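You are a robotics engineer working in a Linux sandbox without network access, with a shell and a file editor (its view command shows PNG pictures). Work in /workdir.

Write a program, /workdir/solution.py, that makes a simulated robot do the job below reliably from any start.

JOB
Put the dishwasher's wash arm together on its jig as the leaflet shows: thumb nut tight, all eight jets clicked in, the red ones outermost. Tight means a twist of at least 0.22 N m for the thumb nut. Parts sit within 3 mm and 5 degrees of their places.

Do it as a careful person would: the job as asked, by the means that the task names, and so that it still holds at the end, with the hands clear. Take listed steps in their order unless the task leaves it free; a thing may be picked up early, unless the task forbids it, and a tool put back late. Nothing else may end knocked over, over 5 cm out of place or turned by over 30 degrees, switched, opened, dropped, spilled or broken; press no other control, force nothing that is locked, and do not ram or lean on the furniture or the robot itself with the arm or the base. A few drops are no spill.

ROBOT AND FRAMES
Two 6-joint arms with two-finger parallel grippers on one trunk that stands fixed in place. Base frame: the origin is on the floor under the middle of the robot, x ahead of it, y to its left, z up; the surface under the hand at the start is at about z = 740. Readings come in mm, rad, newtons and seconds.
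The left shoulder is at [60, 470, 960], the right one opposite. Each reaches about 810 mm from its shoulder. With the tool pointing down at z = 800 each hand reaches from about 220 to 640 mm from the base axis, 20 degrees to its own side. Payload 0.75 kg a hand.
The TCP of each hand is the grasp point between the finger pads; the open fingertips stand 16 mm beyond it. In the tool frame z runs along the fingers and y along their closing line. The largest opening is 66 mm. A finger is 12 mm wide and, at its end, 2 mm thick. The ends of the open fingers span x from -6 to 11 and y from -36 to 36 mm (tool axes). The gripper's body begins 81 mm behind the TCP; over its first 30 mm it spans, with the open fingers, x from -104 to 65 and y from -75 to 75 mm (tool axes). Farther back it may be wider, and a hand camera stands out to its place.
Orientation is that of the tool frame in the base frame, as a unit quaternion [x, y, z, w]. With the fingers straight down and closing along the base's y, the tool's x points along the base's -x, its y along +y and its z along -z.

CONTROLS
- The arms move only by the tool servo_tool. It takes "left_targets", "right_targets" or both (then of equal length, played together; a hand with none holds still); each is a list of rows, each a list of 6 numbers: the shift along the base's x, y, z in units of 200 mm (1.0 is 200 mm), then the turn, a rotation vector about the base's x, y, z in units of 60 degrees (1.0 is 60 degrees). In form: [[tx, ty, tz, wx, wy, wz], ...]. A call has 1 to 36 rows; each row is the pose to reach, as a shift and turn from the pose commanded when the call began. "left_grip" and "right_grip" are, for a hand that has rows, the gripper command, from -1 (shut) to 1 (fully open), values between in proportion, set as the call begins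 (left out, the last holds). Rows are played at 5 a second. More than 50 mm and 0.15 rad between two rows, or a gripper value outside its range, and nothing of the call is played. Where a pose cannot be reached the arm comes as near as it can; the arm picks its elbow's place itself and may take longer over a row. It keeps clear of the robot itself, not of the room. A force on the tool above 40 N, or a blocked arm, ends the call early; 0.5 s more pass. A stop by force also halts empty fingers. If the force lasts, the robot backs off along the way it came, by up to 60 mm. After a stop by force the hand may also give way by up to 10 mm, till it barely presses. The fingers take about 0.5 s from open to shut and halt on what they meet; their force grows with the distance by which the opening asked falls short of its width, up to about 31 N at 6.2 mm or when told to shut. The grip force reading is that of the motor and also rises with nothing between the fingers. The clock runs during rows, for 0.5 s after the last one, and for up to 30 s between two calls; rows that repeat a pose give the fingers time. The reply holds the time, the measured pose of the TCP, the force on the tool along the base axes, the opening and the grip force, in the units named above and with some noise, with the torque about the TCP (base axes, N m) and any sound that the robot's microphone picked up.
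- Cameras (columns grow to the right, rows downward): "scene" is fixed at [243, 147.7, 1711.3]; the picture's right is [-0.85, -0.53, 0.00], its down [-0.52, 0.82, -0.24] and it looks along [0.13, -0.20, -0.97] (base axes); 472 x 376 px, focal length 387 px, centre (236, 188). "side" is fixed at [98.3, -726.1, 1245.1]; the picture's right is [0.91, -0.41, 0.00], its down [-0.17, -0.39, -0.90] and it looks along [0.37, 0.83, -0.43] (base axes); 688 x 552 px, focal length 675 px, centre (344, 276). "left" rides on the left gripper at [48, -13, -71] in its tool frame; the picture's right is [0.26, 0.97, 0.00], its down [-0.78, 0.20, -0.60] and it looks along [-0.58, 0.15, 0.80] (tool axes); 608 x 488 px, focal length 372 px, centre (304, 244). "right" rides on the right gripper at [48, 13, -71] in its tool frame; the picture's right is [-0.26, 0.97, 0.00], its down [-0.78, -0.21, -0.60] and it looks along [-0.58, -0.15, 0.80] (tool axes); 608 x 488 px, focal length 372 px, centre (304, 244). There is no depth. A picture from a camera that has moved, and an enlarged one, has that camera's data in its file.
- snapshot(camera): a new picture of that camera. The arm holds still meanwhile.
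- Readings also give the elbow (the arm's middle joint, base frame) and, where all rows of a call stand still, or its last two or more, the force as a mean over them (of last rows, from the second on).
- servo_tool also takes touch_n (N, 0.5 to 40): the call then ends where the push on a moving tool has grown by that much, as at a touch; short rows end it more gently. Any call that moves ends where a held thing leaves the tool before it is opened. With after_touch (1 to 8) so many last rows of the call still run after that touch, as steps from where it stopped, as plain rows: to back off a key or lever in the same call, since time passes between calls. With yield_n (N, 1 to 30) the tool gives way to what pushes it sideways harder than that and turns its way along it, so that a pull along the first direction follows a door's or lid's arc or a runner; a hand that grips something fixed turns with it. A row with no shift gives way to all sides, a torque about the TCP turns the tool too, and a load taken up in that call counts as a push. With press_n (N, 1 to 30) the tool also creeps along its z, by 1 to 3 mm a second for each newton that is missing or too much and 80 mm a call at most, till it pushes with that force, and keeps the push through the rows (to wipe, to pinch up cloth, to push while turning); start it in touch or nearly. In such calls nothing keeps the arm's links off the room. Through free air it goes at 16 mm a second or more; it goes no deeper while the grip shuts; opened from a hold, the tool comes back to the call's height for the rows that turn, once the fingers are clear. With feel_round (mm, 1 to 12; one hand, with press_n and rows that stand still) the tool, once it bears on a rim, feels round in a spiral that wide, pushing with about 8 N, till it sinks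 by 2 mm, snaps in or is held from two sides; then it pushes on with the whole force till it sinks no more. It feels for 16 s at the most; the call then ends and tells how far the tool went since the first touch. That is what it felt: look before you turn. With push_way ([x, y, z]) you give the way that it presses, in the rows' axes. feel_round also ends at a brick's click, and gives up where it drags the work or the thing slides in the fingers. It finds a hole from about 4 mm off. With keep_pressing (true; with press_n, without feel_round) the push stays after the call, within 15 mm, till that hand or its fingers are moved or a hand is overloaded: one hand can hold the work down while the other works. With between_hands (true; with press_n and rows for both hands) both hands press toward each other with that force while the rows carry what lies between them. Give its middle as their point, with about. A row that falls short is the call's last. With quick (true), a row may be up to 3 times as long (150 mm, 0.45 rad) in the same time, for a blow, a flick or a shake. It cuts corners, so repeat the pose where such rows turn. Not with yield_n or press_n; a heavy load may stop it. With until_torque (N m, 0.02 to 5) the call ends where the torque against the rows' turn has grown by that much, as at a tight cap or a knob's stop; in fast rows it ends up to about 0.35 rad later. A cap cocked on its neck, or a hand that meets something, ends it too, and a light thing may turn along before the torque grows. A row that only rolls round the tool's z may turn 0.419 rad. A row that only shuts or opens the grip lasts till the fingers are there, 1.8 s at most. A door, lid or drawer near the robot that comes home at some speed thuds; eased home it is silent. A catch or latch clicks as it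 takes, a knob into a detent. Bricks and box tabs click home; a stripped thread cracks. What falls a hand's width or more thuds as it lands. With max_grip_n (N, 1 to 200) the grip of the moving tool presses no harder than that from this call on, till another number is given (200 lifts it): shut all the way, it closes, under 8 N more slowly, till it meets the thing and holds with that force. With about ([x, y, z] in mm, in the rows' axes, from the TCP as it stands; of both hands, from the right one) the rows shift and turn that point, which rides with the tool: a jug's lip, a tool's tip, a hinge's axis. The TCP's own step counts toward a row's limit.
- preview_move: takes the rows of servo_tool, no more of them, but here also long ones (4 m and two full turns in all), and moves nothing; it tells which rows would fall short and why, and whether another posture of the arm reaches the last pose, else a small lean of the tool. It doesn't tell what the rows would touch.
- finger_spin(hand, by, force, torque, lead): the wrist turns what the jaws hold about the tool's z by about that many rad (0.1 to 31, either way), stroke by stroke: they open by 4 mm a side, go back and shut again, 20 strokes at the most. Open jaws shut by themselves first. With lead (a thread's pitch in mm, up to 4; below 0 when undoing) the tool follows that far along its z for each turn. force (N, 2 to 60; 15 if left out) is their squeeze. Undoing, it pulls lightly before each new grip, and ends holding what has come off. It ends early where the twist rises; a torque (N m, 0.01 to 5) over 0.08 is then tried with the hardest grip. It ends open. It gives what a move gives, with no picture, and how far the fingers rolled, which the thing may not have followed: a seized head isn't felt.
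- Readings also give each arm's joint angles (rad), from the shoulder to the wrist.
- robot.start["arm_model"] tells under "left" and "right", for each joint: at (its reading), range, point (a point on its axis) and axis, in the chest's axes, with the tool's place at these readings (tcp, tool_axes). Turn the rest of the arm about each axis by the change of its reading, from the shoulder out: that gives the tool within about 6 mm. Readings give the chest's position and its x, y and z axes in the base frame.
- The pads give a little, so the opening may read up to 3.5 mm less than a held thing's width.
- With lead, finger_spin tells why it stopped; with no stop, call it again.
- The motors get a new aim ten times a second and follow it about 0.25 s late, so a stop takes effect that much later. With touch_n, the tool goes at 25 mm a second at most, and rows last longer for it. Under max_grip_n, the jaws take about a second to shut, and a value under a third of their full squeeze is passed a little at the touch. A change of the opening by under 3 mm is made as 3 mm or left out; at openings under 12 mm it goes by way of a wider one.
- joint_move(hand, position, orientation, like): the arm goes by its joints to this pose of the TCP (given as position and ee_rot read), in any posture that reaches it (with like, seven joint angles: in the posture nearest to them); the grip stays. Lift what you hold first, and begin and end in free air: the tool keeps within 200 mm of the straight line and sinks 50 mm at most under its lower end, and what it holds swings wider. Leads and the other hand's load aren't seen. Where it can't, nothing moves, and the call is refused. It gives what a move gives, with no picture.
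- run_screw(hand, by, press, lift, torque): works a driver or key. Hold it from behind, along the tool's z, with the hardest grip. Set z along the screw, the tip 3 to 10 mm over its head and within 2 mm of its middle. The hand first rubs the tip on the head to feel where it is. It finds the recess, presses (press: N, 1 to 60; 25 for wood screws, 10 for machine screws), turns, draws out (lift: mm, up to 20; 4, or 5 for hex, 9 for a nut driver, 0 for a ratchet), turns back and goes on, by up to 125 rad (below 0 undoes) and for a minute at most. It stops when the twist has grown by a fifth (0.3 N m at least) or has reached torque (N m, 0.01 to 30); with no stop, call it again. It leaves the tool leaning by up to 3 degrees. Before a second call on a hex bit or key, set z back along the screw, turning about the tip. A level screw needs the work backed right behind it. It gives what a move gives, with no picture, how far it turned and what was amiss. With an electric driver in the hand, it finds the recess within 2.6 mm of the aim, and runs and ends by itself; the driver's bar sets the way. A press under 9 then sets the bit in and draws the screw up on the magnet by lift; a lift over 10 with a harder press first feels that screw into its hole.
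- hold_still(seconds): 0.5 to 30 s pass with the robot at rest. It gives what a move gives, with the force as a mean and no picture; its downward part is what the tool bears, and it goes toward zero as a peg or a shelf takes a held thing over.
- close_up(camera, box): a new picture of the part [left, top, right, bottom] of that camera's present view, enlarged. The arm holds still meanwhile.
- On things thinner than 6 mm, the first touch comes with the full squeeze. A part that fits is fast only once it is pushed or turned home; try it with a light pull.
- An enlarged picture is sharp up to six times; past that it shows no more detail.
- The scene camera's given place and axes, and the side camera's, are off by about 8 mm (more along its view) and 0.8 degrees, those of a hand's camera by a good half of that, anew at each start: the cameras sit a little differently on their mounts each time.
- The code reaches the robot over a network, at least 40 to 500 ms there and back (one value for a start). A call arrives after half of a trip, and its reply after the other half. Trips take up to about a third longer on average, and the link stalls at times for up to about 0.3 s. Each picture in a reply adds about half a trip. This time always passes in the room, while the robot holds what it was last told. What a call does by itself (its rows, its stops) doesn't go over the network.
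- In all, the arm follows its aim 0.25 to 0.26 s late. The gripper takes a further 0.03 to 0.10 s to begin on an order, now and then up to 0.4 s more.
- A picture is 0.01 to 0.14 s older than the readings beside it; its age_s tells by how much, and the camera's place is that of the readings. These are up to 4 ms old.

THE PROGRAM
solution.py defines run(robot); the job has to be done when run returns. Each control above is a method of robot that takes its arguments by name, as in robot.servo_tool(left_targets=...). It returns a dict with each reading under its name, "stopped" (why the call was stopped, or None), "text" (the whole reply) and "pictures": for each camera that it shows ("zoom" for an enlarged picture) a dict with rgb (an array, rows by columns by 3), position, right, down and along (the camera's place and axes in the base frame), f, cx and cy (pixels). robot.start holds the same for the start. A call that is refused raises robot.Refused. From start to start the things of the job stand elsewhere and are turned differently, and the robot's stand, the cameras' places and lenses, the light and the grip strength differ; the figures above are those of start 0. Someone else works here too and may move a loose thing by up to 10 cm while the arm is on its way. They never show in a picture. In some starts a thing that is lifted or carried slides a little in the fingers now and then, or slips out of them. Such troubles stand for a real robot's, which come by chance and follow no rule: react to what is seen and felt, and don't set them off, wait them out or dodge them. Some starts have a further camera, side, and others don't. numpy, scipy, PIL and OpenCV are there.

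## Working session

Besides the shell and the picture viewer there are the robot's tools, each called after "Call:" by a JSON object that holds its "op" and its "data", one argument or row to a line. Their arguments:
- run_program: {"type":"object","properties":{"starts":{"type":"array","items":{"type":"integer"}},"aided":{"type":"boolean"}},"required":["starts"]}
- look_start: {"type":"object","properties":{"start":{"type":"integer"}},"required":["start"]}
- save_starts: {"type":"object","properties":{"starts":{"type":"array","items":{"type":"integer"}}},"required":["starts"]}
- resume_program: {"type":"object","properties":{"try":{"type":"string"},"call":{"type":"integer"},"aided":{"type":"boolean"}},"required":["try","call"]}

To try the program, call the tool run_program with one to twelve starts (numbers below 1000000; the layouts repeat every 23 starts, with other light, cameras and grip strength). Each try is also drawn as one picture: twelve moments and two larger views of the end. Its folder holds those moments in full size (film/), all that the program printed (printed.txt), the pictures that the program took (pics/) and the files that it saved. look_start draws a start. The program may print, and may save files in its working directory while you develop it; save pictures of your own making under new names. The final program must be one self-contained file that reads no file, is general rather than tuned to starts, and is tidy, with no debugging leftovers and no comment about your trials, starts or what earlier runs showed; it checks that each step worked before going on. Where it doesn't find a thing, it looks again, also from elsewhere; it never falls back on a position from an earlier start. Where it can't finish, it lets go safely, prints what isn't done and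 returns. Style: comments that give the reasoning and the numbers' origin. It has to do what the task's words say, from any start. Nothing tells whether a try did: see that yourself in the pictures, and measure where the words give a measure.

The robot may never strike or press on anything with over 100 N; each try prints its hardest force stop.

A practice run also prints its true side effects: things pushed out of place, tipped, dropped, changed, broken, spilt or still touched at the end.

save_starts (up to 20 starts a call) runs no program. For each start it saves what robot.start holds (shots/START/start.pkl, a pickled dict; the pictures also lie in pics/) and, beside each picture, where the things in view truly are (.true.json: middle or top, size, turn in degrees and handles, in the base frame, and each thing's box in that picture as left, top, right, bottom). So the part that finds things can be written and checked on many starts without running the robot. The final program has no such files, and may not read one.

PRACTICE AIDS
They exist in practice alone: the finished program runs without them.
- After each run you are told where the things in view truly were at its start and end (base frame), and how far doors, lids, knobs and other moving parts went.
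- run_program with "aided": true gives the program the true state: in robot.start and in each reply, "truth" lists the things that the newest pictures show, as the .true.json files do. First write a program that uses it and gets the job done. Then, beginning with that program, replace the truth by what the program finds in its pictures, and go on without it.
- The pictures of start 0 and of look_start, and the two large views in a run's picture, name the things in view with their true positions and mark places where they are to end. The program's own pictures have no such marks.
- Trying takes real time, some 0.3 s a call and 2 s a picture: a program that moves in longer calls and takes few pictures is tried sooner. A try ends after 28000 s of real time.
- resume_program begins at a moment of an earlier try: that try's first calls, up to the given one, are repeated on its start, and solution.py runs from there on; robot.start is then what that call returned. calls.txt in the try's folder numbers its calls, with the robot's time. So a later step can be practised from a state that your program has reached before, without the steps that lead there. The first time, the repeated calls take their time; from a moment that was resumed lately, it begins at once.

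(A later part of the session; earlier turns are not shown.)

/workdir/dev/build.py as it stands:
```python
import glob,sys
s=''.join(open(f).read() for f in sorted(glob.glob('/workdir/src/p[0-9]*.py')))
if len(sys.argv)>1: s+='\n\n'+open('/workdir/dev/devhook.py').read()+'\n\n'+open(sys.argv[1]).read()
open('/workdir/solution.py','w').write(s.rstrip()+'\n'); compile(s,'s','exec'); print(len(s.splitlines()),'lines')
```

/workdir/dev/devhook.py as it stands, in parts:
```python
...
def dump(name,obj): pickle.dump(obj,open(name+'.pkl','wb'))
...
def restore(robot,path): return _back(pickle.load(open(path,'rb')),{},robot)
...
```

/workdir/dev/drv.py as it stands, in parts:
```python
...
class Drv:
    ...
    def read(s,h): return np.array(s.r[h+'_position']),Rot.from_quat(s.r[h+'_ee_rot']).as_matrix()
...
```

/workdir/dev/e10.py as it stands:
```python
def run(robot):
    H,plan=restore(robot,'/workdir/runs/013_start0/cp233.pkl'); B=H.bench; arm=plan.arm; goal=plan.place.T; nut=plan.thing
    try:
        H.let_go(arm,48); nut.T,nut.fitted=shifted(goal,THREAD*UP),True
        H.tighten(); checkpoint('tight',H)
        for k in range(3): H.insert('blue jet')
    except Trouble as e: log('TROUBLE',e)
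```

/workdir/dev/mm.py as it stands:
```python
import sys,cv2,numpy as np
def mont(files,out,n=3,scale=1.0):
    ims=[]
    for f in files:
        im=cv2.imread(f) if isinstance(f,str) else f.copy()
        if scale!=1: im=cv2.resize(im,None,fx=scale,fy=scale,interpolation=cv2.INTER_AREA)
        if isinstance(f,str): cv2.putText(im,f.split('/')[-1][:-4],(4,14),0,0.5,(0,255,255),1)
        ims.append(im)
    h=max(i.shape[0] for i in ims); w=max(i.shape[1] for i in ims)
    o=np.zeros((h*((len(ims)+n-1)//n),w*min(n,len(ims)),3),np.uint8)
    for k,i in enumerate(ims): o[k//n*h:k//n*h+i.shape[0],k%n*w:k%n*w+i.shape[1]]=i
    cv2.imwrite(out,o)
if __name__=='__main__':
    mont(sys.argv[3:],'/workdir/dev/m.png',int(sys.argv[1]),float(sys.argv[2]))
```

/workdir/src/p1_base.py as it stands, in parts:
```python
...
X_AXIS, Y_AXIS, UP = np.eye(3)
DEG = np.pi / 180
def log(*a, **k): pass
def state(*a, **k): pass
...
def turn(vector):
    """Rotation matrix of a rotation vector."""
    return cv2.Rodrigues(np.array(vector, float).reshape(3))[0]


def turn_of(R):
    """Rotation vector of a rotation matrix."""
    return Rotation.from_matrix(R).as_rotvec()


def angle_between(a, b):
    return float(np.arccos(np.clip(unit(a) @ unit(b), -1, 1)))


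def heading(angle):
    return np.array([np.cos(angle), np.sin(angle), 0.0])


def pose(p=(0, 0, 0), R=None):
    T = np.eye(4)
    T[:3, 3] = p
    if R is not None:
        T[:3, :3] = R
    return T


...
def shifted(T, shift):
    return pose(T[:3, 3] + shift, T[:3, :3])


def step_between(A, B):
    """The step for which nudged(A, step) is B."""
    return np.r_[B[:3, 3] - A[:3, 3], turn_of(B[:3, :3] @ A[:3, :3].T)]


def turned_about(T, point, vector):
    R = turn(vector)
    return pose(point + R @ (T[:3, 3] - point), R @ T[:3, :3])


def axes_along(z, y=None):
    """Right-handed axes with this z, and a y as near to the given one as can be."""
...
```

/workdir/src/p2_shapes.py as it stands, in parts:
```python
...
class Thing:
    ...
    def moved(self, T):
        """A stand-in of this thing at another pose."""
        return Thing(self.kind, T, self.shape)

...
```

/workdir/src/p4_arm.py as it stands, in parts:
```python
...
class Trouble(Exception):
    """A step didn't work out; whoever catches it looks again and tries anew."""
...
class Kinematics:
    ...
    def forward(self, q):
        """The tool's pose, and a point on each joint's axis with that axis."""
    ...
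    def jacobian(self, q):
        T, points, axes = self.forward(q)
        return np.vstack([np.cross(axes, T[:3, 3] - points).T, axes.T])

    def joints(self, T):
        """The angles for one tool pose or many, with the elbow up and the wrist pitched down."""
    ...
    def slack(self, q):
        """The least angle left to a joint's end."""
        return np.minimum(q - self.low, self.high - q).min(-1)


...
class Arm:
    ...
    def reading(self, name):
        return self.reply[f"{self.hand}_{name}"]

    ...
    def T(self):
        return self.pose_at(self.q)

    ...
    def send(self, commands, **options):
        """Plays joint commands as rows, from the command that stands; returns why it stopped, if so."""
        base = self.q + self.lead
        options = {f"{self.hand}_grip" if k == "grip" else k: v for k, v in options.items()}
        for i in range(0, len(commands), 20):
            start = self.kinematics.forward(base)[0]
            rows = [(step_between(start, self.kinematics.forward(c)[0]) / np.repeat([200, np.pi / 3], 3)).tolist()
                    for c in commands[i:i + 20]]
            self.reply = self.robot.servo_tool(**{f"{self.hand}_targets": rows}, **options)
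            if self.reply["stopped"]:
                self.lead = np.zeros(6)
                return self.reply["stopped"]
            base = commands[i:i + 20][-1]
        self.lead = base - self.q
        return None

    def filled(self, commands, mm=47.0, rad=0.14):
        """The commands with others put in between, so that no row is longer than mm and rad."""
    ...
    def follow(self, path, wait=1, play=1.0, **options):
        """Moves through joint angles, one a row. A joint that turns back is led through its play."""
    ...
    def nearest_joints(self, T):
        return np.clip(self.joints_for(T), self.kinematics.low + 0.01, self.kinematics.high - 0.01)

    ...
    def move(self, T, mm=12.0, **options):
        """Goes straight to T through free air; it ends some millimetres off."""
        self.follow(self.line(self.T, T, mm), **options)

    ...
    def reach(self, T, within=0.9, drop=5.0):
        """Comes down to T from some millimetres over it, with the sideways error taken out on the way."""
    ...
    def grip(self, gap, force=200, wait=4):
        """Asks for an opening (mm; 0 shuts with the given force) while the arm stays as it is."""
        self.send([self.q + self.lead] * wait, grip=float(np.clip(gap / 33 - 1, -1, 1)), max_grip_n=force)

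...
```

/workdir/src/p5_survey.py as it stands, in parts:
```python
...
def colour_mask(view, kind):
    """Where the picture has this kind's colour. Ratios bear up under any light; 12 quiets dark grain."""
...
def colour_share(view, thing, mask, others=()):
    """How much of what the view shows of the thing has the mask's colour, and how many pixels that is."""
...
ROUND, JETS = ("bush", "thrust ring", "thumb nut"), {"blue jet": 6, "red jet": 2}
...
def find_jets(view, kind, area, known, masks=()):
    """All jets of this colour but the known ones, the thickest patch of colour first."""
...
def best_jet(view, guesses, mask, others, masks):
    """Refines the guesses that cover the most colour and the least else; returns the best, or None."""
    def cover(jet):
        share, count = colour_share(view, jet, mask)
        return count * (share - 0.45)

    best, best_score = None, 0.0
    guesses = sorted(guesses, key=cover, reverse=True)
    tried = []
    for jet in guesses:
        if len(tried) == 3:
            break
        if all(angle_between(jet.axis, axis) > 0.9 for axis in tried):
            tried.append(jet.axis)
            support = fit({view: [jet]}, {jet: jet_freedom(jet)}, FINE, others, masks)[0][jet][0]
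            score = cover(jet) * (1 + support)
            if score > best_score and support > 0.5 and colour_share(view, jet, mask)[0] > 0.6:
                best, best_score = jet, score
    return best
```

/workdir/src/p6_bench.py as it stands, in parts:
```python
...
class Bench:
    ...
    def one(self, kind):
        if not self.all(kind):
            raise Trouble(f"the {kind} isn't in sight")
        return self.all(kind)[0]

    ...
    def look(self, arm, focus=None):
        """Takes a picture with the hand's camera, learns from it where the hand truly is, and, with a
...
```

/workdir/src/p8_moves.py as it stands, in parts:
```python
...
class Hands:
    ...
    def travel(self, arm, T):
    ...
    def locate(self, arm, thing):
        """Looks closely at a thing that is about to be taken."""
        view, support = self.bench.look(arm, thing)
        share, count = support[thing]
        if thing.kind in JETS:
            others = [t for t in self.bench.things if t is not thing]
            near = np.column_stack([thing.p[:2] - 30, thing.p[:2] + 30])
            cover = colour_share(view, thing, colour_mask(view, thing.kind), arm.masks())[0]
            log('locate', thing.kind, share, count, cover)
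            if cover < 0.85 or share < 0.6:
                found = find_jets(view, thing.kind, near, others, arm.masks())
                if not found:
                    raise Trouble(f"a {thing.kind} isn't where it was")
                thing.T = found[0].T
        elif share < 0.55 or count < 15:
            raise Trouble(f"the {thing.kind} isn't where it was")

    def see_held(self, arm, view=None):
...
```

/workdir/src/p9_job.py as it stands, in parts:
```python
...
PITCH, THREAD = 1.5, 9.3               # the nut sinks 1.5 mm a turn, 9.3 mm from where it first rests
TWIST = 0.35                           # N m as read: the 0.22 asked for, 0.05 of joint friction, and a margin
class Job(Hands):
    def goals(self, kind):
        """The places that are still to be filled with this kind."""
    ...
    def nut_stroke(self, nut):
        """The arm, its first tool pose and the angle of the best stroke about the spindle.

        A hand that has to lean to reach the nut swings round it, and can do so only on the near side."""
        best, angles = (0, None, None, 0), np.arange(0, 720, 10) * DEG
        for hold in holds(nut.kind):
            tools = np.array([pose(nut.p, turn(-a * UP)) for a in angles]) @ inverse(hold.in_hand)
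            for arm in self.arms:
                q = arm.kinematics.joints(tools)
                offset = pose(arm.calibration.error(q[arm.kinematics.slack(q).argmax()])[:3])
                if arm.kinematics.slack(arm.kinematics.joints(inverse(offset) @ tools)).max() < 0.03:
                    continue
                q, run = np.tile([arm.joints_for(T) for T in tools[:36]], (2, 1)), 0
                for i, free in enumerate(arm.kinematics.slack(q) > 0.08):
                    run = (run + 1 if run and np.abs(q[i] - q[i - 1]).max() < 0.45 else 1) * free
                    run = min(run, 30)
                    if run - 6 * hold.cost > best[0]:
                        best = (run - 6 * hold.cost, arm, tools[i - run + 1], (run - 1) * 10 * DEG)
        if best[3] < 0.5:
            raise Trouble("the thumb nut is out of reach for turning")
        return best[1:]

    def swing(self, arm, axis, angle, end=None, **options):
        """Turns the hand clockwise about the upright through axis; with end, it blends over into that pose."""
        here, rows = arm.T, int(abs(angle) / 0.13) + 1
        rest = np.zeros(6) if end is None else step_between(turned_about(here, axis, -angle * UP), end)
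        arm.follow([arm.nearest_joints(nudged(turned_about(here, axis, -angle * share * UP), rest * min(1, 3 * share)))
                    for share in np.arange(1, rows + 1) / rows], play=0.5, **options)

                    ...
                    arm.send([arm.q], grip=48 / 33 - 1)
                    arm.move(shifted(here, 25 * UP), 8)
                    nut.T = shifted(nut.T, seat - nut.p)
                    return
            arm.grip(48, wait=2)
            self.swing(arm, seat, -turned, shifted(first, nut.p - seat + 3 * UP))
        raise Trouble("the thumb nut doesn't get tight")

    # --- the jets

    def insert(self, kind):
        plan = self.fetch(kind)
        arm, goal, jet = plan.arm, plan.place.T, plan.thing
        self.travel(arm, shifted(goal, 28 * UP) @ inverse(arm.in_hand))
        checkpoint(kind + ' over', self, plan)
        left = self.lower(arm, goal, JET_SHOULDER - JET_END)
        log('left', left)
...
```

```bash
cd /workdir; dev/L 014 | sed 's/ lead.*//' | cut -c1-170; head -2 runs/014_start0/calls.txt; tail -1 runs/014_start0/calls.txt
```

```text
 31 stroke right 5.06 0.00
 35 #001 look right unsure 0.005 score 0.91 [-0.49 0.47 -0.05 0.04 -0.02 0.05]
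 40 reach 8 [-0.79 0.95 1.99 0.04 -0.04 0.]
 41 gripped 33.10 -0.02 F [2.2 2.6 2.8] M [0.03 0.11 0.02]
 52 turned 5.05 -0.03 [0. 0. 8.09] [2.85 -4.02 5.74] F [4.3 4. 1.1] M [0.04 0. 0.03]
 60 reach 2 [0.15 0.06 0.54 -0.03 -0.2 0.06]
 61 gripped 32.40 0.03 F [2. 2.6 -2.1] M [0.1 0.03 -0.03]
 73 turned 5.06 -0.06 [0. 0. 6.89] [2.22 -4.9 7.11] F [4.5 4.4 -0.5] M [-0.08 -0.02 0.06]
 79 reach 1 [-0.6 0.61 -0.47 0.04 -0.59 -0.15]
 80 gripped 33.10 -0.02 F [8.2 7.7 -0.1] M [0.06 0.11 0.02]
 90 turned 5.05 -0.00 [0. 0. 5.68] [2.23 -4.2 7.12] F [4.9 3.2 -6.2] M [-0.02 -0.04 0.]
 97 reach 1 [0.23 0.23 -1.2 0.15 -0.71 0.06]
 98 gripped 32.90 -0.01 F [4.9 4.6 -0.3] M [-0.13 0.03 0.01]
 108 turned 5.06 -0.06 [0. 0. 4.47] [2.12 -5.08 6.4] F [0.8 0.4 -3.4] M [0.03 -0.14 0.06]
 115 reach 1 [-1.12 0.93 -1.28 -0.1 -0.54 -0.17]
 117 gripped 32.60 -0.01 F [8.5 7.9 -0.5] M [0.04 0.13 0.01]
 128 turned 5.05 -0.04 [0. 0. 3.27] [2.57 -3.82 4.96] F [5. 4.2 -1.1] M [-0.03 -0.12 0.04]
 137 reach 1 [0.96 -0.04 -0.6 0.29 -0.69 -0.12]
 138 gripped 33.10 -0.00 F [3.1 4.4 -0.8] M [0.05 0.07 0.]
 150 turned 5.05 -0.02 [0. 0. 2.06] [1.88 -5.83 2.8] F [0. 1.2 -1.8] M [-0.06 -0.08 0.02]
 157 reach 0 [-1.33 0.41 -1.73 0.24 -1.46 0.2]
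 158 gripped 32.90 -0.00 F [3.2 2.4 -2.7] M [0.17 0.05 0.]
 171 TEXT servo_tool stopped in row 16 (right hand): the held thing left the tool; the commanded pose is now the measured one
 171 turned 4.56 0.01 [0. 0. 0.97] [2.42 -1.61 11.75] F [-0.3 0. -0.5] M [0.02 0. -0.01]
 172 ramp 4.58 -0.01 [0.81 1.13 0.55 -0.06 1.44 2.24] F [-3.3 -2.7 -0.5] M [0.04 -0.09 0.01]
 172 ramp 4.61 -0.01 [0.81 1.13 0.55 -0.06 1.45 2.26] F [-4. -3.7 -1.3] M [0.03 -0.07 0.01]
 173 ramp 4.63 0.00 [0.81 1.13 0.55 -0.07 1.45 2.29] F [-4.7 -4.4 -1.4] M [0.1 0. 0.]
 174 ramp 4.66 0.01 [0.81 1.13 0.55 -0.07 1.45 2.32] F [-4.7 -4.6 -0.8] M [0.01 -0.08 -0.01]
 175 ramp 4.68 0.01 [0.81 1.13 0.54 -0.07 1.45 2.35] F [-4.1 -5.1 -0.7] M [0.09 -0.09 0.]
 176 ramp 4.71 -0.00 [0.81 1.13 0.55 -0.07 1.44 2.37] F [3.8 2.8 0.3] M [-0.07 0.07 0.]
 177 ramp 4.73 -0.01 [0.81 1.13 0.55 -0.07 1.44 2.4] F [-1.9 -2.2 -0.9] M [0.06 -0.08 0.01]
 177 ramp 4.76 -0.03 [0.81 1.13 0.55 -0.07 1.44 2.42] F [0.8 0. 0.] M [0.03 -0.04 0.03]
 178 ramp 4.78 -0.00 [0.81 1.13 0.55 -0.08 1.45 2.45] F [-1. -2.7 -0.4] M [0.14 -0.1 0.01]
 179 ramp 4.81 -0.04 [0.81 1.13 0.54 -0.08 1.45 2.48] F [-4.1 -4.9 -1.5] M [0.02 -0.08 0.04]
 180 ramp 4.83 0.01 [0.81 1.13 0.54 -0.08 1.45 2.5] F [-3.8 -4.5 -0.9] M [0.01 -0.06 -0.01]
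 181 ramp 4.86 0.01 [0.81 1.13 0.53 -0.08 1.46 2.53] F [-1.3 -1. 0.6] M [-0.02 0.05 -0.01]
 182 ramp 4.88 0.02 [0.81 1.14 0.53 -0.08 1.46 2.55] F [-4.2 -5.3 -0.2] M [0.1 -0.06 -0.01]
 183 ramp 4.91 0.01 [0.81 1.15 0.53 -0.08 1.47 2.58] F [-5.2 -5.9 -0.5] M [0.1 -0.04 0.]
 185 ramp 4.93 0.02 [0.81 1.15 0.53 -0.08 1.47 2.6] F [-5.7 -6.1 0.3] M [0.09 -0.03 -0.02]
 186 ramp 4.96 -0.02 [0.81 1.15 0.53 -0.08 1.47 2.62] F [0.3 0.2 4.2] M [0.03 -0.02 0.02]
 188 ramp 4.98 0.03 [0.81 1.15 0.52 -0.08 1.47 2.65] F [-2.6 -3.7 -0.1] M [0.1 -0.04 -0.02]
 190 ramp 5.01 -0.00 [0.82 1.15 0.52 -0.09 1.48 2.68] F [-6.1 -6.5 0.] M [0.1 -0.03 0.01]
 191 ramp 5.03 -0.04 [0.82 1.15 0.52 -0.09 1.48 2.71] F [-4.7 -6.5 0.5] M [0.08 -0.05 0.05]
 192 ramp 5.06 0.03 [0.82 1.16 0.51 -0.09 1.49 2.73] F [-2.1 -2.8 0.9] M [-0.02 -0.01 -0.03]
 194 ramp 5.08 0.00 [0.82 1.16 0.51 -0.09 1.49 2.75] F [-5.4 -5.5 0.1] M [0. -0.06 0.]
 196 ramp 5.11 -0.01 [0.82 1.16 0.5 -0.09 1.5 2.78] F [-6.3 -6.1 -0.8] M [0.12 -0.07 0.02]
 197 ramp 5.13 -0.02 [0.82 1.16 0.49 -0.09 1.5 2.8] F [-4.3 -5. -0.6] M [0. -0.09 0.02]
 198 ramp 5.16 -0.02 [0.82 1.17 0.49 -0.09 1.5 2.83] F [-5.1 -5.5 0.1] M [0.1 -0.05 0.03]
 199 ramp 5.18 0.01 [0.82 1.17 0.48 -0.09 1.51 2.86] F [-4.2 -4.6 0.1] M [0.05 -0.03 -0.01]
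 200 ramp 5.21 0.02 [0.82 1.18 0.47 -0.09 1.52 2.88] F [-6.5 -6.4 -0.7] M [0.08 -0.04 -0.02]
 201 ramp 5.23 -0.02 [0.82 1.18 0.47 -0.09 1.52 2.9] F [-5. -5.3 0.3] M [0.05 -0.07 0.03]
 210 reach 2 [1.75 0.45 1.1 0.52 -0.04 0.03]
 212 gripped 32.20 0.03 F [4.7 6.8 0.7] M [-0.32 -0.03 -0.03]
 230 TEXT servo_tool stopped in row 7 (right hand): the torque grew by the amount asked; the commanded pose is now the measured one
 230 turned 3.27 0.36 [0. 0. 0.19] [11.93 -2.34 0.59] F [-4.3 -2.6 -0.2] M [-0.01 -0.05 -0.36]
 233 ramp 3.30 -0.01 [0.77 1.2 0.46 0.03 1.48 0.88] F [-3.4 -2.6 0.3] M [0.11 -0.07 0.]
 236 ramp 3.32 -0.26 [0.77 1.2 0.46 0.03 1.48 0.89] F [-1.5 -1.1 0.] M [-0.12 -0.06 0.26]
 239 ramp 3.35 -0.29 [0.77 1.2 0.46 0.03 1.48 0.91] F [-0.6 -0.6 1.1] M [-0.12 -0.06 0.29]
 242 ramp 3.37 -0.38 [0.77 1.19 0.47 0.03 1.48 0.93] F [5.9 5.1 7.7] M [-0.29 0.08 0.39]
 246 ramp 3.40 -0.44 [0.77 1.19 0.47 0.02 1.48 0.95] F [6.7 4.8 6.3] M [-0.24 0.1 0.45]
 249 ramp 3.42 -0.48 [0.77 1.19 0.47 0.02 1.47 0.97] F [6.8 5.1 7.] M [-0.25 0.07 0.49]
 252 ramp 3.45 -0.48 [0.77 1.19 0.47 0.02 1.47 1.] F [5.7 4.2 3.7] M [-0.21 0.05 0.49]
 255 ramp 3.47 -0.46 [0.77 1.18 0.49 0.02 1.46 1.02] F [9.2 7.1 7.1] M [-0.31 0.14 0.47]
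 258 ramp 3.50 -0.46 [0.77 1.18 0.5 0.02 1.45 1.05] F [1.4 0.5 -0.4] M [0.05 -0.2 0.45]
 261 ramp 3.52 -0.48 [0.77 1.18 0.5 0.01 1.45 1.07] F [2.5 0.8 0.8] M [0.04 -0.17 0.47]
 264 ramp 3.55 -0.45 [0.77 1.18 0.5 0.01 1.45 1.1] F [1.4 -1.6 -0.3] M [0.1 -0.16 0.44]
 267 ramp 3.57 -0.37 [0.77 1.17 0.52 0.01 1.43 1.13] F [8.5 5.7 4.4] M [-0.15 0.07 0.37]
 269 ramp 3.60 -0.37 [0.77 1.17 0.52 0.01 1.43 1.16] F [8.2 4.5 1.7] M [-0.12 0.02 0.37]
 272 ramp 3.62 -0.04 [0.77 1.16 0.52 0. 1.43 1.2] F [3.7 2.6 -0.2] M [-0.05 -0.09 0.04]
 275 ramp 3.65 -0.09 [0.77 1.16 0.53 0. 1.43 1.23] F [12.1 9.3 3.9] M [-0.18 0.14 0.09]
 278 ramp 3.67 -0.12 [0.77 1.16 0.53 0. 1.43 1.25] F [10.4 7.1 3.4] M [-0.18 0.09 0.12]
 281 ramp 3.70 -0.13 [0.77 1.16 0.53 0. 1.43 1.27] F [10.5 5.7 4.1] M [-0.11 0.09 0.13]
 284 ramp 3.72 -0.14 [0.77 1.16 0.53 -0. 1.43 1.3] F [9.7 6.3 3.9] M [-0.16 0.07 0.14]
 287 ramp 3.75 -0.14 [0.77 1.16 0.53 -0. 1.43 1.32] F [10.8 6.1 4.] M [-0.19 0.09 0.14]
 289 ramp 3.77 -0.23 [0.77 1.16 0.53 -0. 1.43 1.34] F [8.7 4.4 3.5] M [-0.1 0.03 0.23]
 292 ramp 3.80 -0.29 [0.76 1.16 0.54 -0. 1.43 1.36] F [10.3 7.5 5.3] M [-0.23 0.11 0.29]
 296 ramp 3.82 -0.25 [0.76 1.15 0.55 -0. 1.41 1.39] F [13.5 8.9 4.9] M [-0.34 0.14 0.25]
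 299 ramp 3.85 -0.30 [0.76 1.15 0.56 -0.01 1.41 1.42] F [11.5 7.9 4.8] M [-0.14 0.15 0.3]
 302 ramp 3.87 -0.33 [0.77 1.14 0.57 -0.01 1.4 1.44] F [11.5 7.4 4.5] M [-0.17 0.16 0.33]
 306 TEXT servo_tool stopped in row 3 (right hand): the held thing left the tool; the commanded pose is now the measured one
 306 TROUBLE the right arm was stopped: stopped in row 3 (right hand): the held thing left the tool; the commanded pose is now the measured one
1 4.7 s servo_tool
2 5.8 s servo_tool
352 602.8 s servo_tool
```

```bash
cd /workdir
python3 - <<'E'
p='/workdir/src/p9_job.py'; s=open(p).read()
a=s.index("    def swing("); b=s.index("    # --- the jets")
s=s[:a]+'''    def twist_home(self, arm, axis):
        """Twists the gripped nut on in small steps; tells whether it bore TWIST, or what the fingers can give."""
        arm.grip(0, wait=2)
        rate = np.linalg.solve(arm.kinematics.jacobian(arm.q), np.r_[np.cross(-UP, arm.T[:3, 3] - axis), -UP])
        twists = []
        for _ in range(16):
            # The wrist gives about 12 N m for each rad, so a step adds 0.18 N m at most.
            arm.send([arm.q + arm.lead + 0.015 * rate] * 3)
            twists.append(-np.dot(arm.reading("moment"), arm.T[:3, 2]) / -arm.T[2, 2])
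            log('ramp', twists[-1], state(arm))
            if twists[-1] > TWIST or len(twists) > 5 and min(twists[-4:]) > TWIST - 0.06:
                return True
        return False

    def tighten(self):
        nut = self.bench.one("thumb nut")
        seat = self.goals(nut.kind)[0][:3, 3]
        arm, first, angle = self.nut_stroke(nut)
        log('stroke', arm.hand, angle, angle_between(first[:3, 2], -UP) / DEG)
        arm.grip(48, wait=1)
        self.travel(arm, shifted(first, 16 * UP))
        self.bench.look(arm)
        for _ in range(int(16 * np.pi / angle) + 8):
            arm.reach(first, 1.8)
            # 24 N slip at about 0.35 N m, which spares the thread when the nut lands at speed.
            arm.grip(0, 24, wait=2)
            log('gripped', arm.gap, arm.reading('grasp_force'), state(arm))
            path = [arm.nearest_joints(turned_about(first, seat, -a * UP)) for a in np.arange(0, angle, 0.13)]
            stop = arm.send(arm.filled([q - path[0] + arm.q + arm.lead for q in path[1:]]),
                            press_n=2.5, push_way=[0, 0, -1], until_torque=0.15)
            turned = (0.3 - turn_of(arm.T[:3, :3] @ first[:3, :3].T)[2]) % (2 * np.pi) - 0.3
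            sunk = min(PITCH * turned / (2 * np.pi), nut.p[2] - seat[2]) * UP
            nut.T, first = shifted(nut.T, -sunk), shifted(first, -sunk)
            log('turned', turned, nut.p - seat, step_between(turned_about(first, seat, -turned * UP), arm.T)[:3], state(arm))
            tight = stop and "torque" in stop and self.twist_home(arm, seat)
            arm.grip(48, wait=2)
            if tight:
                nut.T = shifted(nut.T, seat - nut.p)
                arm.move(shifted(arm.T, 25 * UP), 8)
                return
            back = np.linspace(turned, 0, int(turned / 0.13) + 2)[1:]
            arm.follow([arm.nearest_joints(shifted(turned_about(first, seat, -a * UP), 4 * UP)) for a in back])
        raise Trouble("the thumb nut doesn't get tight")

'''+s[b:]
s=s.replace("(run - 1) * 10 * DEG)","(run - 1.5) * 10 * DEG)")
open(p,'w').write(s)
p='/workdir/src/p4_arm.py'; s=open(p).read()
s=s.replace("        self.lead = base - self.q\n","        self.lead = np.clip(base - self.q, -0.08, 0.08)\n")
open(p,'w').write(s)
E
python3 dev/build.py dev/e10.py
```

```text
1689 lines
```

Call:
{"op": "resume_program", "data": {
  "try": "013_start0",
  "call": 233
}}

```text
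start 0: the program ran to its end; ended at 573 s after 86 calls; force stops 0; side effects: none; picture: runs/015_start0/film.png
truly, at the start (base frame, mm): bearing bush middle [457.0, -252.0, 758.0], turned -45.0 degrees; wash arm middle [554.0, -67.0, 755.0], turned -92.0 degrees; thrust ring middle [356.0, -177.0, 747.0], turned 94.0 degrees; thumb nut middle [362.0, -240.0, 750.0], turned -140.0 degrees; blue jet middle [426.0, 111.0, 750.0], turned 167.0 degrees; blue jet middle [387.0, -91.0, 750.0], turned 94.0 degrees; blue jet middle [460.0, -135.0, 756.0], turned -19.0 degrees; red jet middle [467.0, 152.0, 750.0], turned 12.0 degrees; blue jet middle [251.0, 144.0, 748.0], turned -174.0 degrees; blue jet middle [360.0, 181.0, 750.0], turned 163.0 degrees; blue jet middle [328.0, -112.0, 750.0], turned -147.0 degrees; red jet middle [335.0, -64.0, 750.0], turned 75.0 degrees; jet drainer middle [345.0, 60.0, 749.0], turned -90.0 degrees; scrap tray middle [385.0, 300.0, 756.0], turned -90.0 degrees; knurled nut middle [475.0, 445.0, 890.0], turned -90.0 degrees; spray guard middle [475.0, 445.0, 872.0], turned -90.0 degrees
truly, at the end (base frame, mm): bearing bush middle [470.0, -60.0, 788.0], turned -120.0 degrees; wash arm middle [470.0, -60.0, 793.0], turned -90.0 degrees; thrust ring middle [470.0, -60.0, 813.0], turned 135.0 degrees; thumb nut middle [470.0, -60.0, 828.0], turned 101.0 degrees; blue jet middle [426.0, 111.0, 750.0], turned 167.0 degrees; blue jet middle [387.0, -91.0, 750.0], turned 94.0 degrees; blue jet middle [460.0, -135.0, 756.0], turned -19.0 degrees; red jet middle [467.0, 152.0, 750.0], turned 12.0 degrees; blue jet middle [251.0, 144.0, 748.0], turned -174.0 degrees; blue jet middle [360.0, 181.0, 750.0],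 turned 163.0 degrees; blue jet middle [328.0, -112.0, 750.0], turned -147.0 degrees; red jet middle [335.0, -64.0, 750.0], turned 75.0 degrees; jet drainer middle [345.0, 60.0, 749.0], turned -90.0 degrees; scrap tray middle [385.0, 300.0, 756.0], turned -90.0 degrees; black disc middle [475.0, 445.0, 868.0], turned -90.0 degrees; spray guard middle [475.0, 445.0, 872.0], turned -90.0 degrees
```

```bash
cd /workdir; dev/L 015 | sed 's/ lead.*//' | grep -v 'look .* score 0.[789]' | cut -c1-170
```

```text
 6 stroke right 4.97 0.00
 14 reach 5 [-0.35 0.08 -1.79 0.06 0.17 -0.17]
 16 gripped 33.30 20.60 F [-3.9 -2.7 -0.1] M [0.23 -0.14 -0.01]
 26 turned 4.94 [0. 0. 8.12] [-0.46 -0.96 -4.4] F [1.5 2.6 -8.6] M [0.09 0. 0.05]
 38 reach 6 [0.1 0.25 -1.21 -0.18 -0.01 0.05]
 39 gripped 32.60 20.90 F [-3.6 -2.3 0.7] M [0.1 -0.01 0.01]
 51 turned 4.93 [0. 0. 6.94] [-0.15 -1.02 -0.11] F [-0.4 0.2 2.3] M [0.06 -0.18 0.05]
 61 reach 4 [0.03 0.77 -1.78 -0.04 0.01 0.16]
 62 gripped 33.30 21.30 F [4. 3.9 0.3] M [0.13 0.1 -0.02]
 75 turned 4.94 [0. 0. 5.77] [-0.97 -2.94 0.35] F [-4.9 -3.7 -0.2] M [0.03 -0.04 0.08]
 82 reach 2 [-0.6 1.07 -1.76 -0.01 -0.04 -0.06]
 83 gripped 33.30 20.60 F [4.1 4.3 -0.1] M [0.04 0.09 0.06]
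 93 turned 4.93 [0. 0. 4.59] [-0.91 -4.14 0.84] F [-1.4 -3.4 5.8] M [-0.08 0.23 0.1]
 99 reach 1 [0.5 0.75 0.97 0.38 -0.76 -0.05]
 100 gripped 33.10 21.70 F [-1. -0.2 -3.9] M [0.09 -0.05 0.]
 111 turned 4.93 [0. 0. 3.41] [-0.69 -3.95 -4.44] F [-3.1 -3.8 8.8] M [-0.16 0.26 0.07]
 118 reach 2 [-0.71 1.15 -1.41 0.06 -0.24 -0.]
 120 gripped 33.30 21.20 F [4.5 5. -0.7] M [0.01 0.07 -0.02]
 132 turned 4.93 [0. 0. 2.23] [-0.76 -3.12 -0.28] F [-1.7 -3.1 8.1] M [-0.12 0.26 0.08]
 140 reach 2 [-0.52 0.47 1.51 0.16 -0.38 0.23]
 142 gripped 33.30 21.50 F [7.6 7.1 0.1] M [-0.12 0. -0.01]
 156 turned 4.94 [0. 0. 1.05] [-0.45 -2.77 -1.48] F [-4.9 -5. 0.4] M [0.14 0.1 0.07]
 163 reach 1 [-0.42 -0.04 0.87 0.37 -0.41 -0.09]
 165 gripped 33.30 21.60 F [2.1 2.5 -0.5] M [0.13 0.05 -0.02]
 182 TEXT servo_tool stopped in row 14 (right hand): the torque grew by the amount asked; the commanded pose is now the measured one
 182 turned 4.25 [0. 0. 0.04] [1.12 -3.57 -4.43] F [-0.4 -0.7 -0.4] M [-0.05 0.05 -0.22]
 189 ramp 0.02 F [-4.4 -3.7 -0.6] M [0.05 -0.2 0.02]
 192 ramp 0.12 F [-5.3 -4.9 -0.4] M [0.17 -0.1 0.12]
 195 ramp 0.28 F [0.1 -0.7 -0.2] M [-0.08 0.02 0.28]
 198 ramp 0.34 F [-0.8 -0.2 0.3] M [-0.01 -0.07 0.34]
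 201 ramp 0.38 F [-0.8 -1. 0.6] M [-0.04 -0.06 0.38]
 204 CHECKPOINT tight call 314 clock 557.90
 204 plan blue jet [250. 122. 749.] r[2.3: 1.2 l44 g14 > 1.1 l45 g14]
 213 locate blue jet 0.80 133 0.69
 213 TROUBLE a blue jet isn't where it was
```

```bash
cd /workdir; ls runs/015_start0/o; dev/L 015 | tail -5; python3 dev/mm.py 2 1.2 $(ls runs/015_start0/o/*.jpg | tail -2)
```

```text
001.jpg
002.jpg
 204 CHECKPOINT tight call 314 clock 557.90
 204 plan blue jet [250. 122. 749.] r[2.3: 1.2 l44 g14 > 1.1 l45 g14]
 213 #002 look right unsure 0.012 score 0.88 [0.25 -0.47 0.94 -0.1 0.05 -0.01]
 213 locate blue jet 0.80 133 0.69
 213 TROUBLE a blue jet isn't where it was
```

View /workdir/dev/m.png

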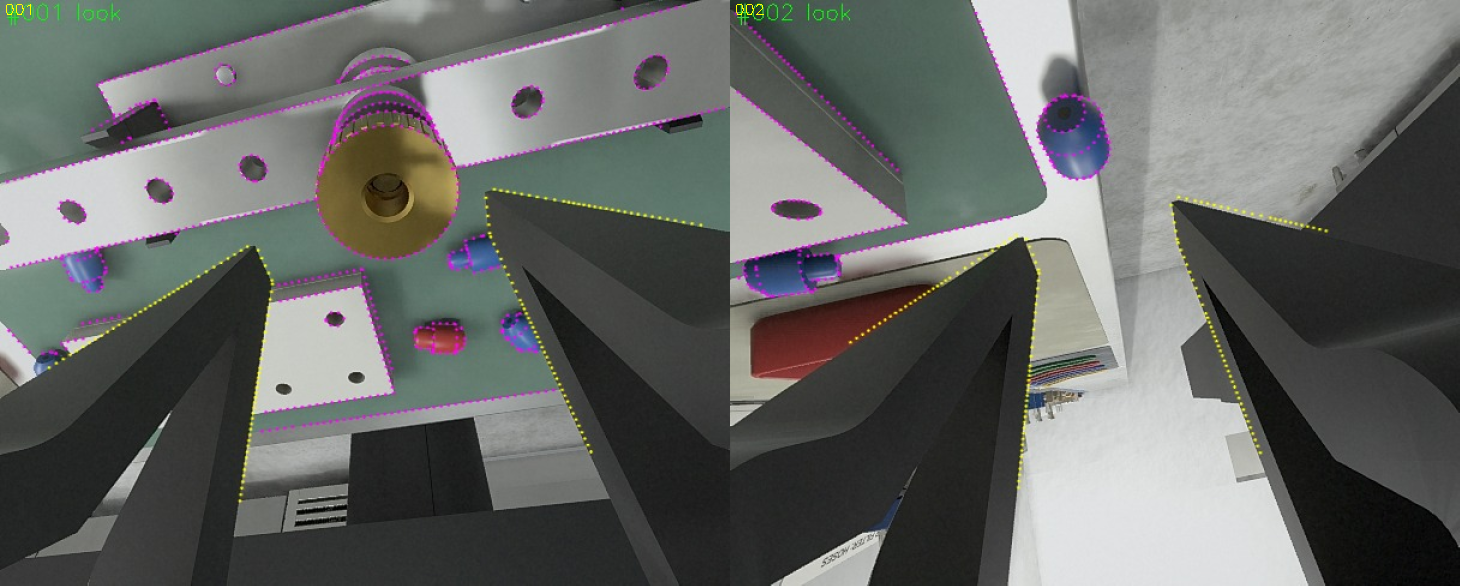

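```bash
cd /workdir; ls runs/015_start0/pics | tail -3; python3 - <<'E'
import cv2,numpy as np,glob
f=sorted(glob.glob('/workdir/runs/015_start0/pics/*right.png'))[-1]; im=cv2.GaussianBlur(cv2.imread(f),(0,0),1)[:,:,::-1]
for y in range(84,148,8): print([tuple(int(c) for c in im[y,x]) for x in range(262,315,10)])
E
python3 - <<'E'
p='/workdir/src/p8_moves.py'; s=open(p).read()
a=s.index("        if thing.kind in JETS:\n            others"); b=s.index("        elif share < 0.55 or count < 15:")
s=s[:a]+'''        if thing.kind in JETS:
            # From afar a jet may have been taken the wrong way round, and it may have rolled since.
            others, masks = [t for t in self.bench.things if t is not thing], arm.masks()
            guesses = [thing.moved(thing.T), thing.moved(thing.T @ pose(-3 * UP, turn(np.pi * Y_AXIS)))]
            best = best_jet(view, guesses, colour_mask(view, thing.kind), others, masks)
            log('locate', thing.kind, share, count, best is guesses[0], colour_share(view, thing, colour_mask(view, thing.kind), masks)[0])
            if best is not guesses[0] or share < 0.65:
                near = np.column_stack([thing.p[:2] - 30, thing.p[:2] + 30])
                best = next(iter(find_jets(view, thing.kind, near, others, masks)), best)
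                if not best:
                    raise Trouble(f"a {thing.kind} isn't where it was")
                thing.T = best.T
'''+s[b:]
open(p,'w').write(s)
p='/workdir/src/p5_survey.py'; s=open(p).read()
s=s.replace("colour_share(view, jet, mask)[0] > 0.6:","colour_share(view, jet, mask, masks)[0] > 0.55:")
open(p,'w').write(s)
E
cat > dev/e11.py <<'E'
def run(robot):
    H,=restore(robot,'/workdir/runs/015_start0/cp314.pkl'); B=H.bench
    try:
        for k in range(3): H.insert('blue jet')
    except Trouble as e: log('TROUBLE',e)
E
python3 dev/build.py dev/e11.py
```

```text
278_right.png
368_right.json
368_right.png
[(149, 152, 148), (21, 25, 35), (19, 24, 35), (29, 34, 44), (95, 98, 97), (108, 111, 108)]
[(74, 77, 79), (22, 26, 34), (17, 19, 19), (17, 24, 39), (36, 42, 56), (115, 118, 115)]
[(33, 38, 43), (21, 26, 38), (20, 25, 38), (17, 26, 45), (17, 31, 58), (112, 115, 115)]
[(31, 40, 54), (20, 27, 45), (24, 33, 54), (25, 43, 79), (14, 33, 68), (62, 70, 82)]
[(34, 44, 64), (36, 53, 89), (45, 62, 102), (39, 57, 95), (20, 42, 82), (29, 43, 73)]
[(118, 125, 136), (38, 57, 97), (52, 71, 113), (46, 65, 108), (29, 51, 97), (26, 44, 82)]
[(213, 216, 218), (41, 60, 102), (79, 94, 128), (66, 83, 125), (47, 68, 115), (30, 49, 88)]
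[(214, 218, 219), (80, 90, 114), (67, 84, 126), (99, 114, 147), (70, 88, 130), (113, 116, 116)]
1689 lines
```

Call:
{"op": "resume_program", "data": {
  "try": "015_start0",
  "call": 314
}}

```text
start 0: the program ran to its end; ended at 588 s after 19 calls; force stops 0; side effects: none; picture: runs/016_start0/film.png
truly, at the start (base frame, mm): bearing bush middle [457.0, -252.0, 758.0], turned -45.0 degrees; wash arm middle [554.0, -67.0, 755.0], turned -92.0 degrees; thrust ring middle [356.0, -177.0, 747.0], turned 94.0 degrees; thumb nut middle [362.0, -240.0, 750.0], turned -140.0 degrees; blue jet middle [426.0, 111.0, 750.0], turned 167.0 degrees; blue jet middle [387.0, -91.0, 750.0], turned 94.0 degrees; blue jet middle [460.0, -135.0, 756.0], turned -19.0 degrees; red jet middle [467.0, 152.0, 750.0], turned 12.0 degrees; blue jet middle [251.0, 144.0, 748.0], turned -174.0 degrees; blue jet middle [360.0, 181.0, 750.0], turned 163.0 degrees; blue jet middle [328.0, -112.0, 750.0], turned -147.0 degrees; red jet middle [335.0, -64.0, 750.0], turned 75.0 degrees; jet drainer middle [345.0, 60.0, 749.0], turned -90.0 degrees; scrap tray middle [385.0, 300.0, 756.0], turned -90.0 degrees; knurled nut middle [475.0, 445.0, 890.0], turned -90.0 degrees; spray guard middle [475.0, 445.0, 872.0], turned -90.0 degrees
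truly, at the end (base frame, mm): bearing bush middle [470.0, -60.0, 788.0], turned -120.0 degrees; wash arm middle [470.0, -60.0, 793.0], turned -90.0 degrees; thrust ring middle [470.0, -60.0, 813.0], turned 135.0 degrees; thumb nut middle [470.0, -60.0, 828.0], turned 101.0 degrees; blue jet middle [426.0, 111.0, 750.0], turned 167.0 degrees; blue jet middle [387.0, -91.0, 750.0], turned 94.0 degrees; blue jet middle [460.0, -135.0, 756.0], turned -19.0 degrees; red jet middle [467.0, 152.0, 750.0], turned 12.0 degrees; blue jet middle [249.0, 144.0, 749.0], turned -174.0 degrees; blue jet middle [360.0, 181.0, 750.0], turned 163.0 degrees; blue jet middle [328.0, -112.0, 750.0], turned -147.0 degrees; red jet middle [335.0, -64.0, 750.0], turned 75.0 degrees; jet drainer middle [345.0, 60.0, 749.0], turned -90.0 degrees; scrap tray middle [385.0, 300.0, 756.0], turned -90.0 degrees; black disc middle [475.0, 445.0, 868.0], turned -90.0 degrees; spray guard middle [475.0, 445.0, 872.0], turned -90.0 degrees
```

```bash
cd /workdir; dev/L 016 | sed 's/ lead.*//; s/ M \[.*//' | grep -v 'look .* score 0.[789]' | cut -c1-170
```

```text
 223 plan blue jet [250. 122. 749.] r[2.3: 1.2 l44 g14 > 1.1 l45 g14]
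 234 locate blue jet 0.83 133 True 0.70
 237 TEXT servo_tool right hand out of reach, approached as far as the arm can: row 1 (row 1: the arm would meet the robot's body; short by 5.0 mm and 0.0 rad)
 237 TEXT servo_tool right hand out of reach, approached as far as the arm can: row 1 (row 1: the arm would meet the robot's body; short by 5.0 mm and 0.0 rad)
 238 TEXT servo_tool right hand out of reach, approached as far as the arm can: row 1 (row 1: the arm would meet the robot's body; short by 5.0 mm and 0.0 rad)
 239 TEXT servo_tool right hand out of reach, approached as far as the arm can: row 1 (row 1: the arm would meet the robot's body; short by 4.0 mm and 0.0 rad)
 239 TEXT servo_tool right hand out of reach, approached as far as the arm can: row 1 (row 1: the arm would meet the robot's body; short by 6.0 mm and 0.0 rad)
 240 TEXT servo_tool right hand out of reach, approached as far as the arm can: row 1 (row 1: the arm would meet the robot's body; short by 5.0 mm and 0.0 rad)
 240 TEXT servo_tool right hand out of reach, approached as far as the arm can: row 1 (row 1: the arm would meet the robot's body; short by 6.0 mm and 0.0 rad)
 241 TEXT servo_tool right hand out of reach, approached as far as the arm can: row 1 (row 1: the arm would meet the robot's body; short by 5.0 mm and 0.0 rad)
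 242 TEXT servo_tool right hand out of reach, approached as far as the arm can: row 1 (row 1: the arm would meet the robot's body; short by 5.0 mm and 0.0 rad)
 242 reach 9 [-2.24 -0.08 -9.63 -0.05 0.29 0.41]
 243 gripped 0.00 23.10
 246 TROUBLE the blue jet isn't in the fingers
```

```bash
cd /workdir; cat > dev/e12.py <<'E'
import re
def run(robot):
    H,=restore(robot,'/workdir/runs/015_start0/cp314.pkl'); B=H.bench; arm=H.arms[1]; K=arm.kinematics
    start=K.forward(arm.q+arm.lead)[0]; out=[]
    for y in (-250,-100,0,120):
      for lean,az in ((0,0),(45,0),(45,30),(45,60),(45,90),(45,-30),(45,-60),(25,0),(25,45),(30,120)):
        for flip in (1,-1):
          z=np.sin(lean*DEG)*heading(az*DEG)-np.cos(lean*DEG)*UP; R=axes_along(z,flip*heading((az+90)*DEG))
          Ts=[pose([x,y,750],R) for x in range(400,170,-10)]
          Ts=[T for T in Ts if K.slack(K.joints(T))>.03]
          if len(Ts)<3: continue
          rows=[(step_between(start,T)/np.repeat([200,np.pi/3],3)).tolist() for T in Ts]
          try: r=robot.preview_move(right_targets=rows)
          except robot.Refused as e: log('ref',e); continue
          out.append((Ts,r['text']))
          if len(out)<4: log(r['text'],list(r))
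    dump('probe',out)
E
python3 dev/build.py dev/e12.py; python3 dev/mm.py 2 1 start0/pics/000_side.png runs/016_start0/film/$(ls runs/016_start0/film | sed -n 9p)
```

```text
1701 lines
```

Call:
{"op": "resume_program", "data": {
  "try": "015_start0",
  "call": 314
}}

```text
start 0: the program ran to its end; ended at 572 s after 58 calls; force stops 0; side effects: none; picture: runs/017_start0/film.png
truly, at the start (base frame, mm): bearing bush middle [457.0, -252.0, 758.0], turned -45.0 degrees; wash arm middle [554.0, -67.0, 755.0], turned -92.0 degrees; thrust ring middle [356.0, -177.0, 747.0], turned 94.0 degrees; thumb nut middle [362.0, -240.0, 750.0], turned -140.0 degrees; blue jet middle [426.0, 111.0, 750.0], turned 167.0 degrees; blue jet middle [387.0, -91.0, 750.0], turned 94.0 degrees; blue jet middle [460.0, -135.0, 756.0], turned -19.0 degrees; red jet middle [467.0, 152.0, 750.0], turned 12.0 degrees; blue jet middle [251.0, 144.0, 748.0], turned -174.0 degrees; blue jet middle [360.0, 181.0, 750.0], turned 163.0 degrees; blue jet middle [328.0, -112.0, 750.0], turned -147.0 degrees; red jet middle [335.0, -64.0, 750.0], turned 75.0 degrees; jet drainer middle [345.0, 60.0, 749.0], turned -90.0 degrees; scrap tray middle [385.0, 300.0, 756.0], turned -90.0 degrees; knurled nut middle [475.0, 445.0, 890.0], turned -90.0 degrees; spray guard middle [475.0, 445.0, 872.0], turned -90.0 degrees
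truly, at the end (base frame, mm): bearing bush middle [470.0, -60.0, 788.0], turned -120.0 degrees; wash arm middle [470.0, -60.0, 793.0], turned -90.0 degrees; thrust ring middle [470.0, -60.0, 813.0], turned 135.0 degrees; thumb nut middle [470.0, -60.0, 828.0], turned 101.0 degrees; blue jet middle [426.0, 111.0, 750.0], turned 167.0 degrees; blue jet middle [387.0, -91.0, 750.0], turned 94.0 degrees; blue jet middle [460.0, -135.0, 756.0], turned -19.0 degrees; red jet middle [467.0, 152.0, 750.0], turned 12.0 degrees; blue jet middle [251.0, 144.0, 748.0], turned -174.0 degrees; blue jet middle [360.0, 181.0, 750.0], turned 163.0 degrees; blue jet middle [328.0, -112.0, 750.0], turned -147.0 degrees; red jet middle [335.0, -64.0, 750.0], turned 75.0 degrees; jet drainer middle [345.0, 60.0, 749.0], turned -90.0 degrees; wash arm leaflet middle [787.0, -47.0, 873.0], turned -90.0 degrees; scrap tray middle [385.0, 300.0, 756.0], turned -90.0 degrees
```

```bash
cd /workdir; dev/L 017 | head -20; cut -c1-900 runs/017*/log.txt | head -8
```

```text
 1 right hand would fall short: row 21, 22, 23 (row 21: the arm would meet the robot's body; short by 7.0 mm and 0.0 rad; no clear posture reaches the last pose from here) ['stopped', 'text', 'right h
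 2 right hand would fall short: row 1, 2, 3, 4, 5, 6, 7, 8, 9, 10, 11, 12, 13, 14, 15, 16, 17, 18, 19, 20, 21, 22, 23 (row 1: joint 6 at its end (1 is at the shoulder); short by 88.0 mm and 0.75 rad; 
 2 right hand would fall short: row 12, 13, 14, 15 (row 12: the arm would meet the robot's body; short by 4.0 mm and 0.0 rad; no clear posture reaches the last pose from here; it does with the tool tu
   1  right hand would fall short: row 21, 22, 23 (row 21: the arm would meet the robot's body; short by 7.0 mm and 0.0 rad; no clear posture reaches the last pose from here) ['stopped', 'text', 'right hand would fall short', 'pictures']
   2  right hand would fall short: row 1, 2, 3, 4, 5, 6, 7, 8, 9, 10, 11, 12, 13, 14, 15, 16, 17, 18, 19, 20, 21, 22, 23 (row 1: joint 6 at its end (1 is at the shoulder); short by 88.0 mm and 0.75 rad; no clear posture reaches the last pose from here) ['stopped', 'text', 'right hand would fall short', 'pictures']
   2  right hand would fall short: row 12, 13, 14, 15 (row 12: the arm would meet the robot's body; short by 4.0 mm and 0.0 rad; no clear posture reaches the last pose from here; it does with the tool turned by [-0.017, 0.524, 0.0] rad about the base axes) ['stopped', 'text', 'right hand would fall short', 'pictures']
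```

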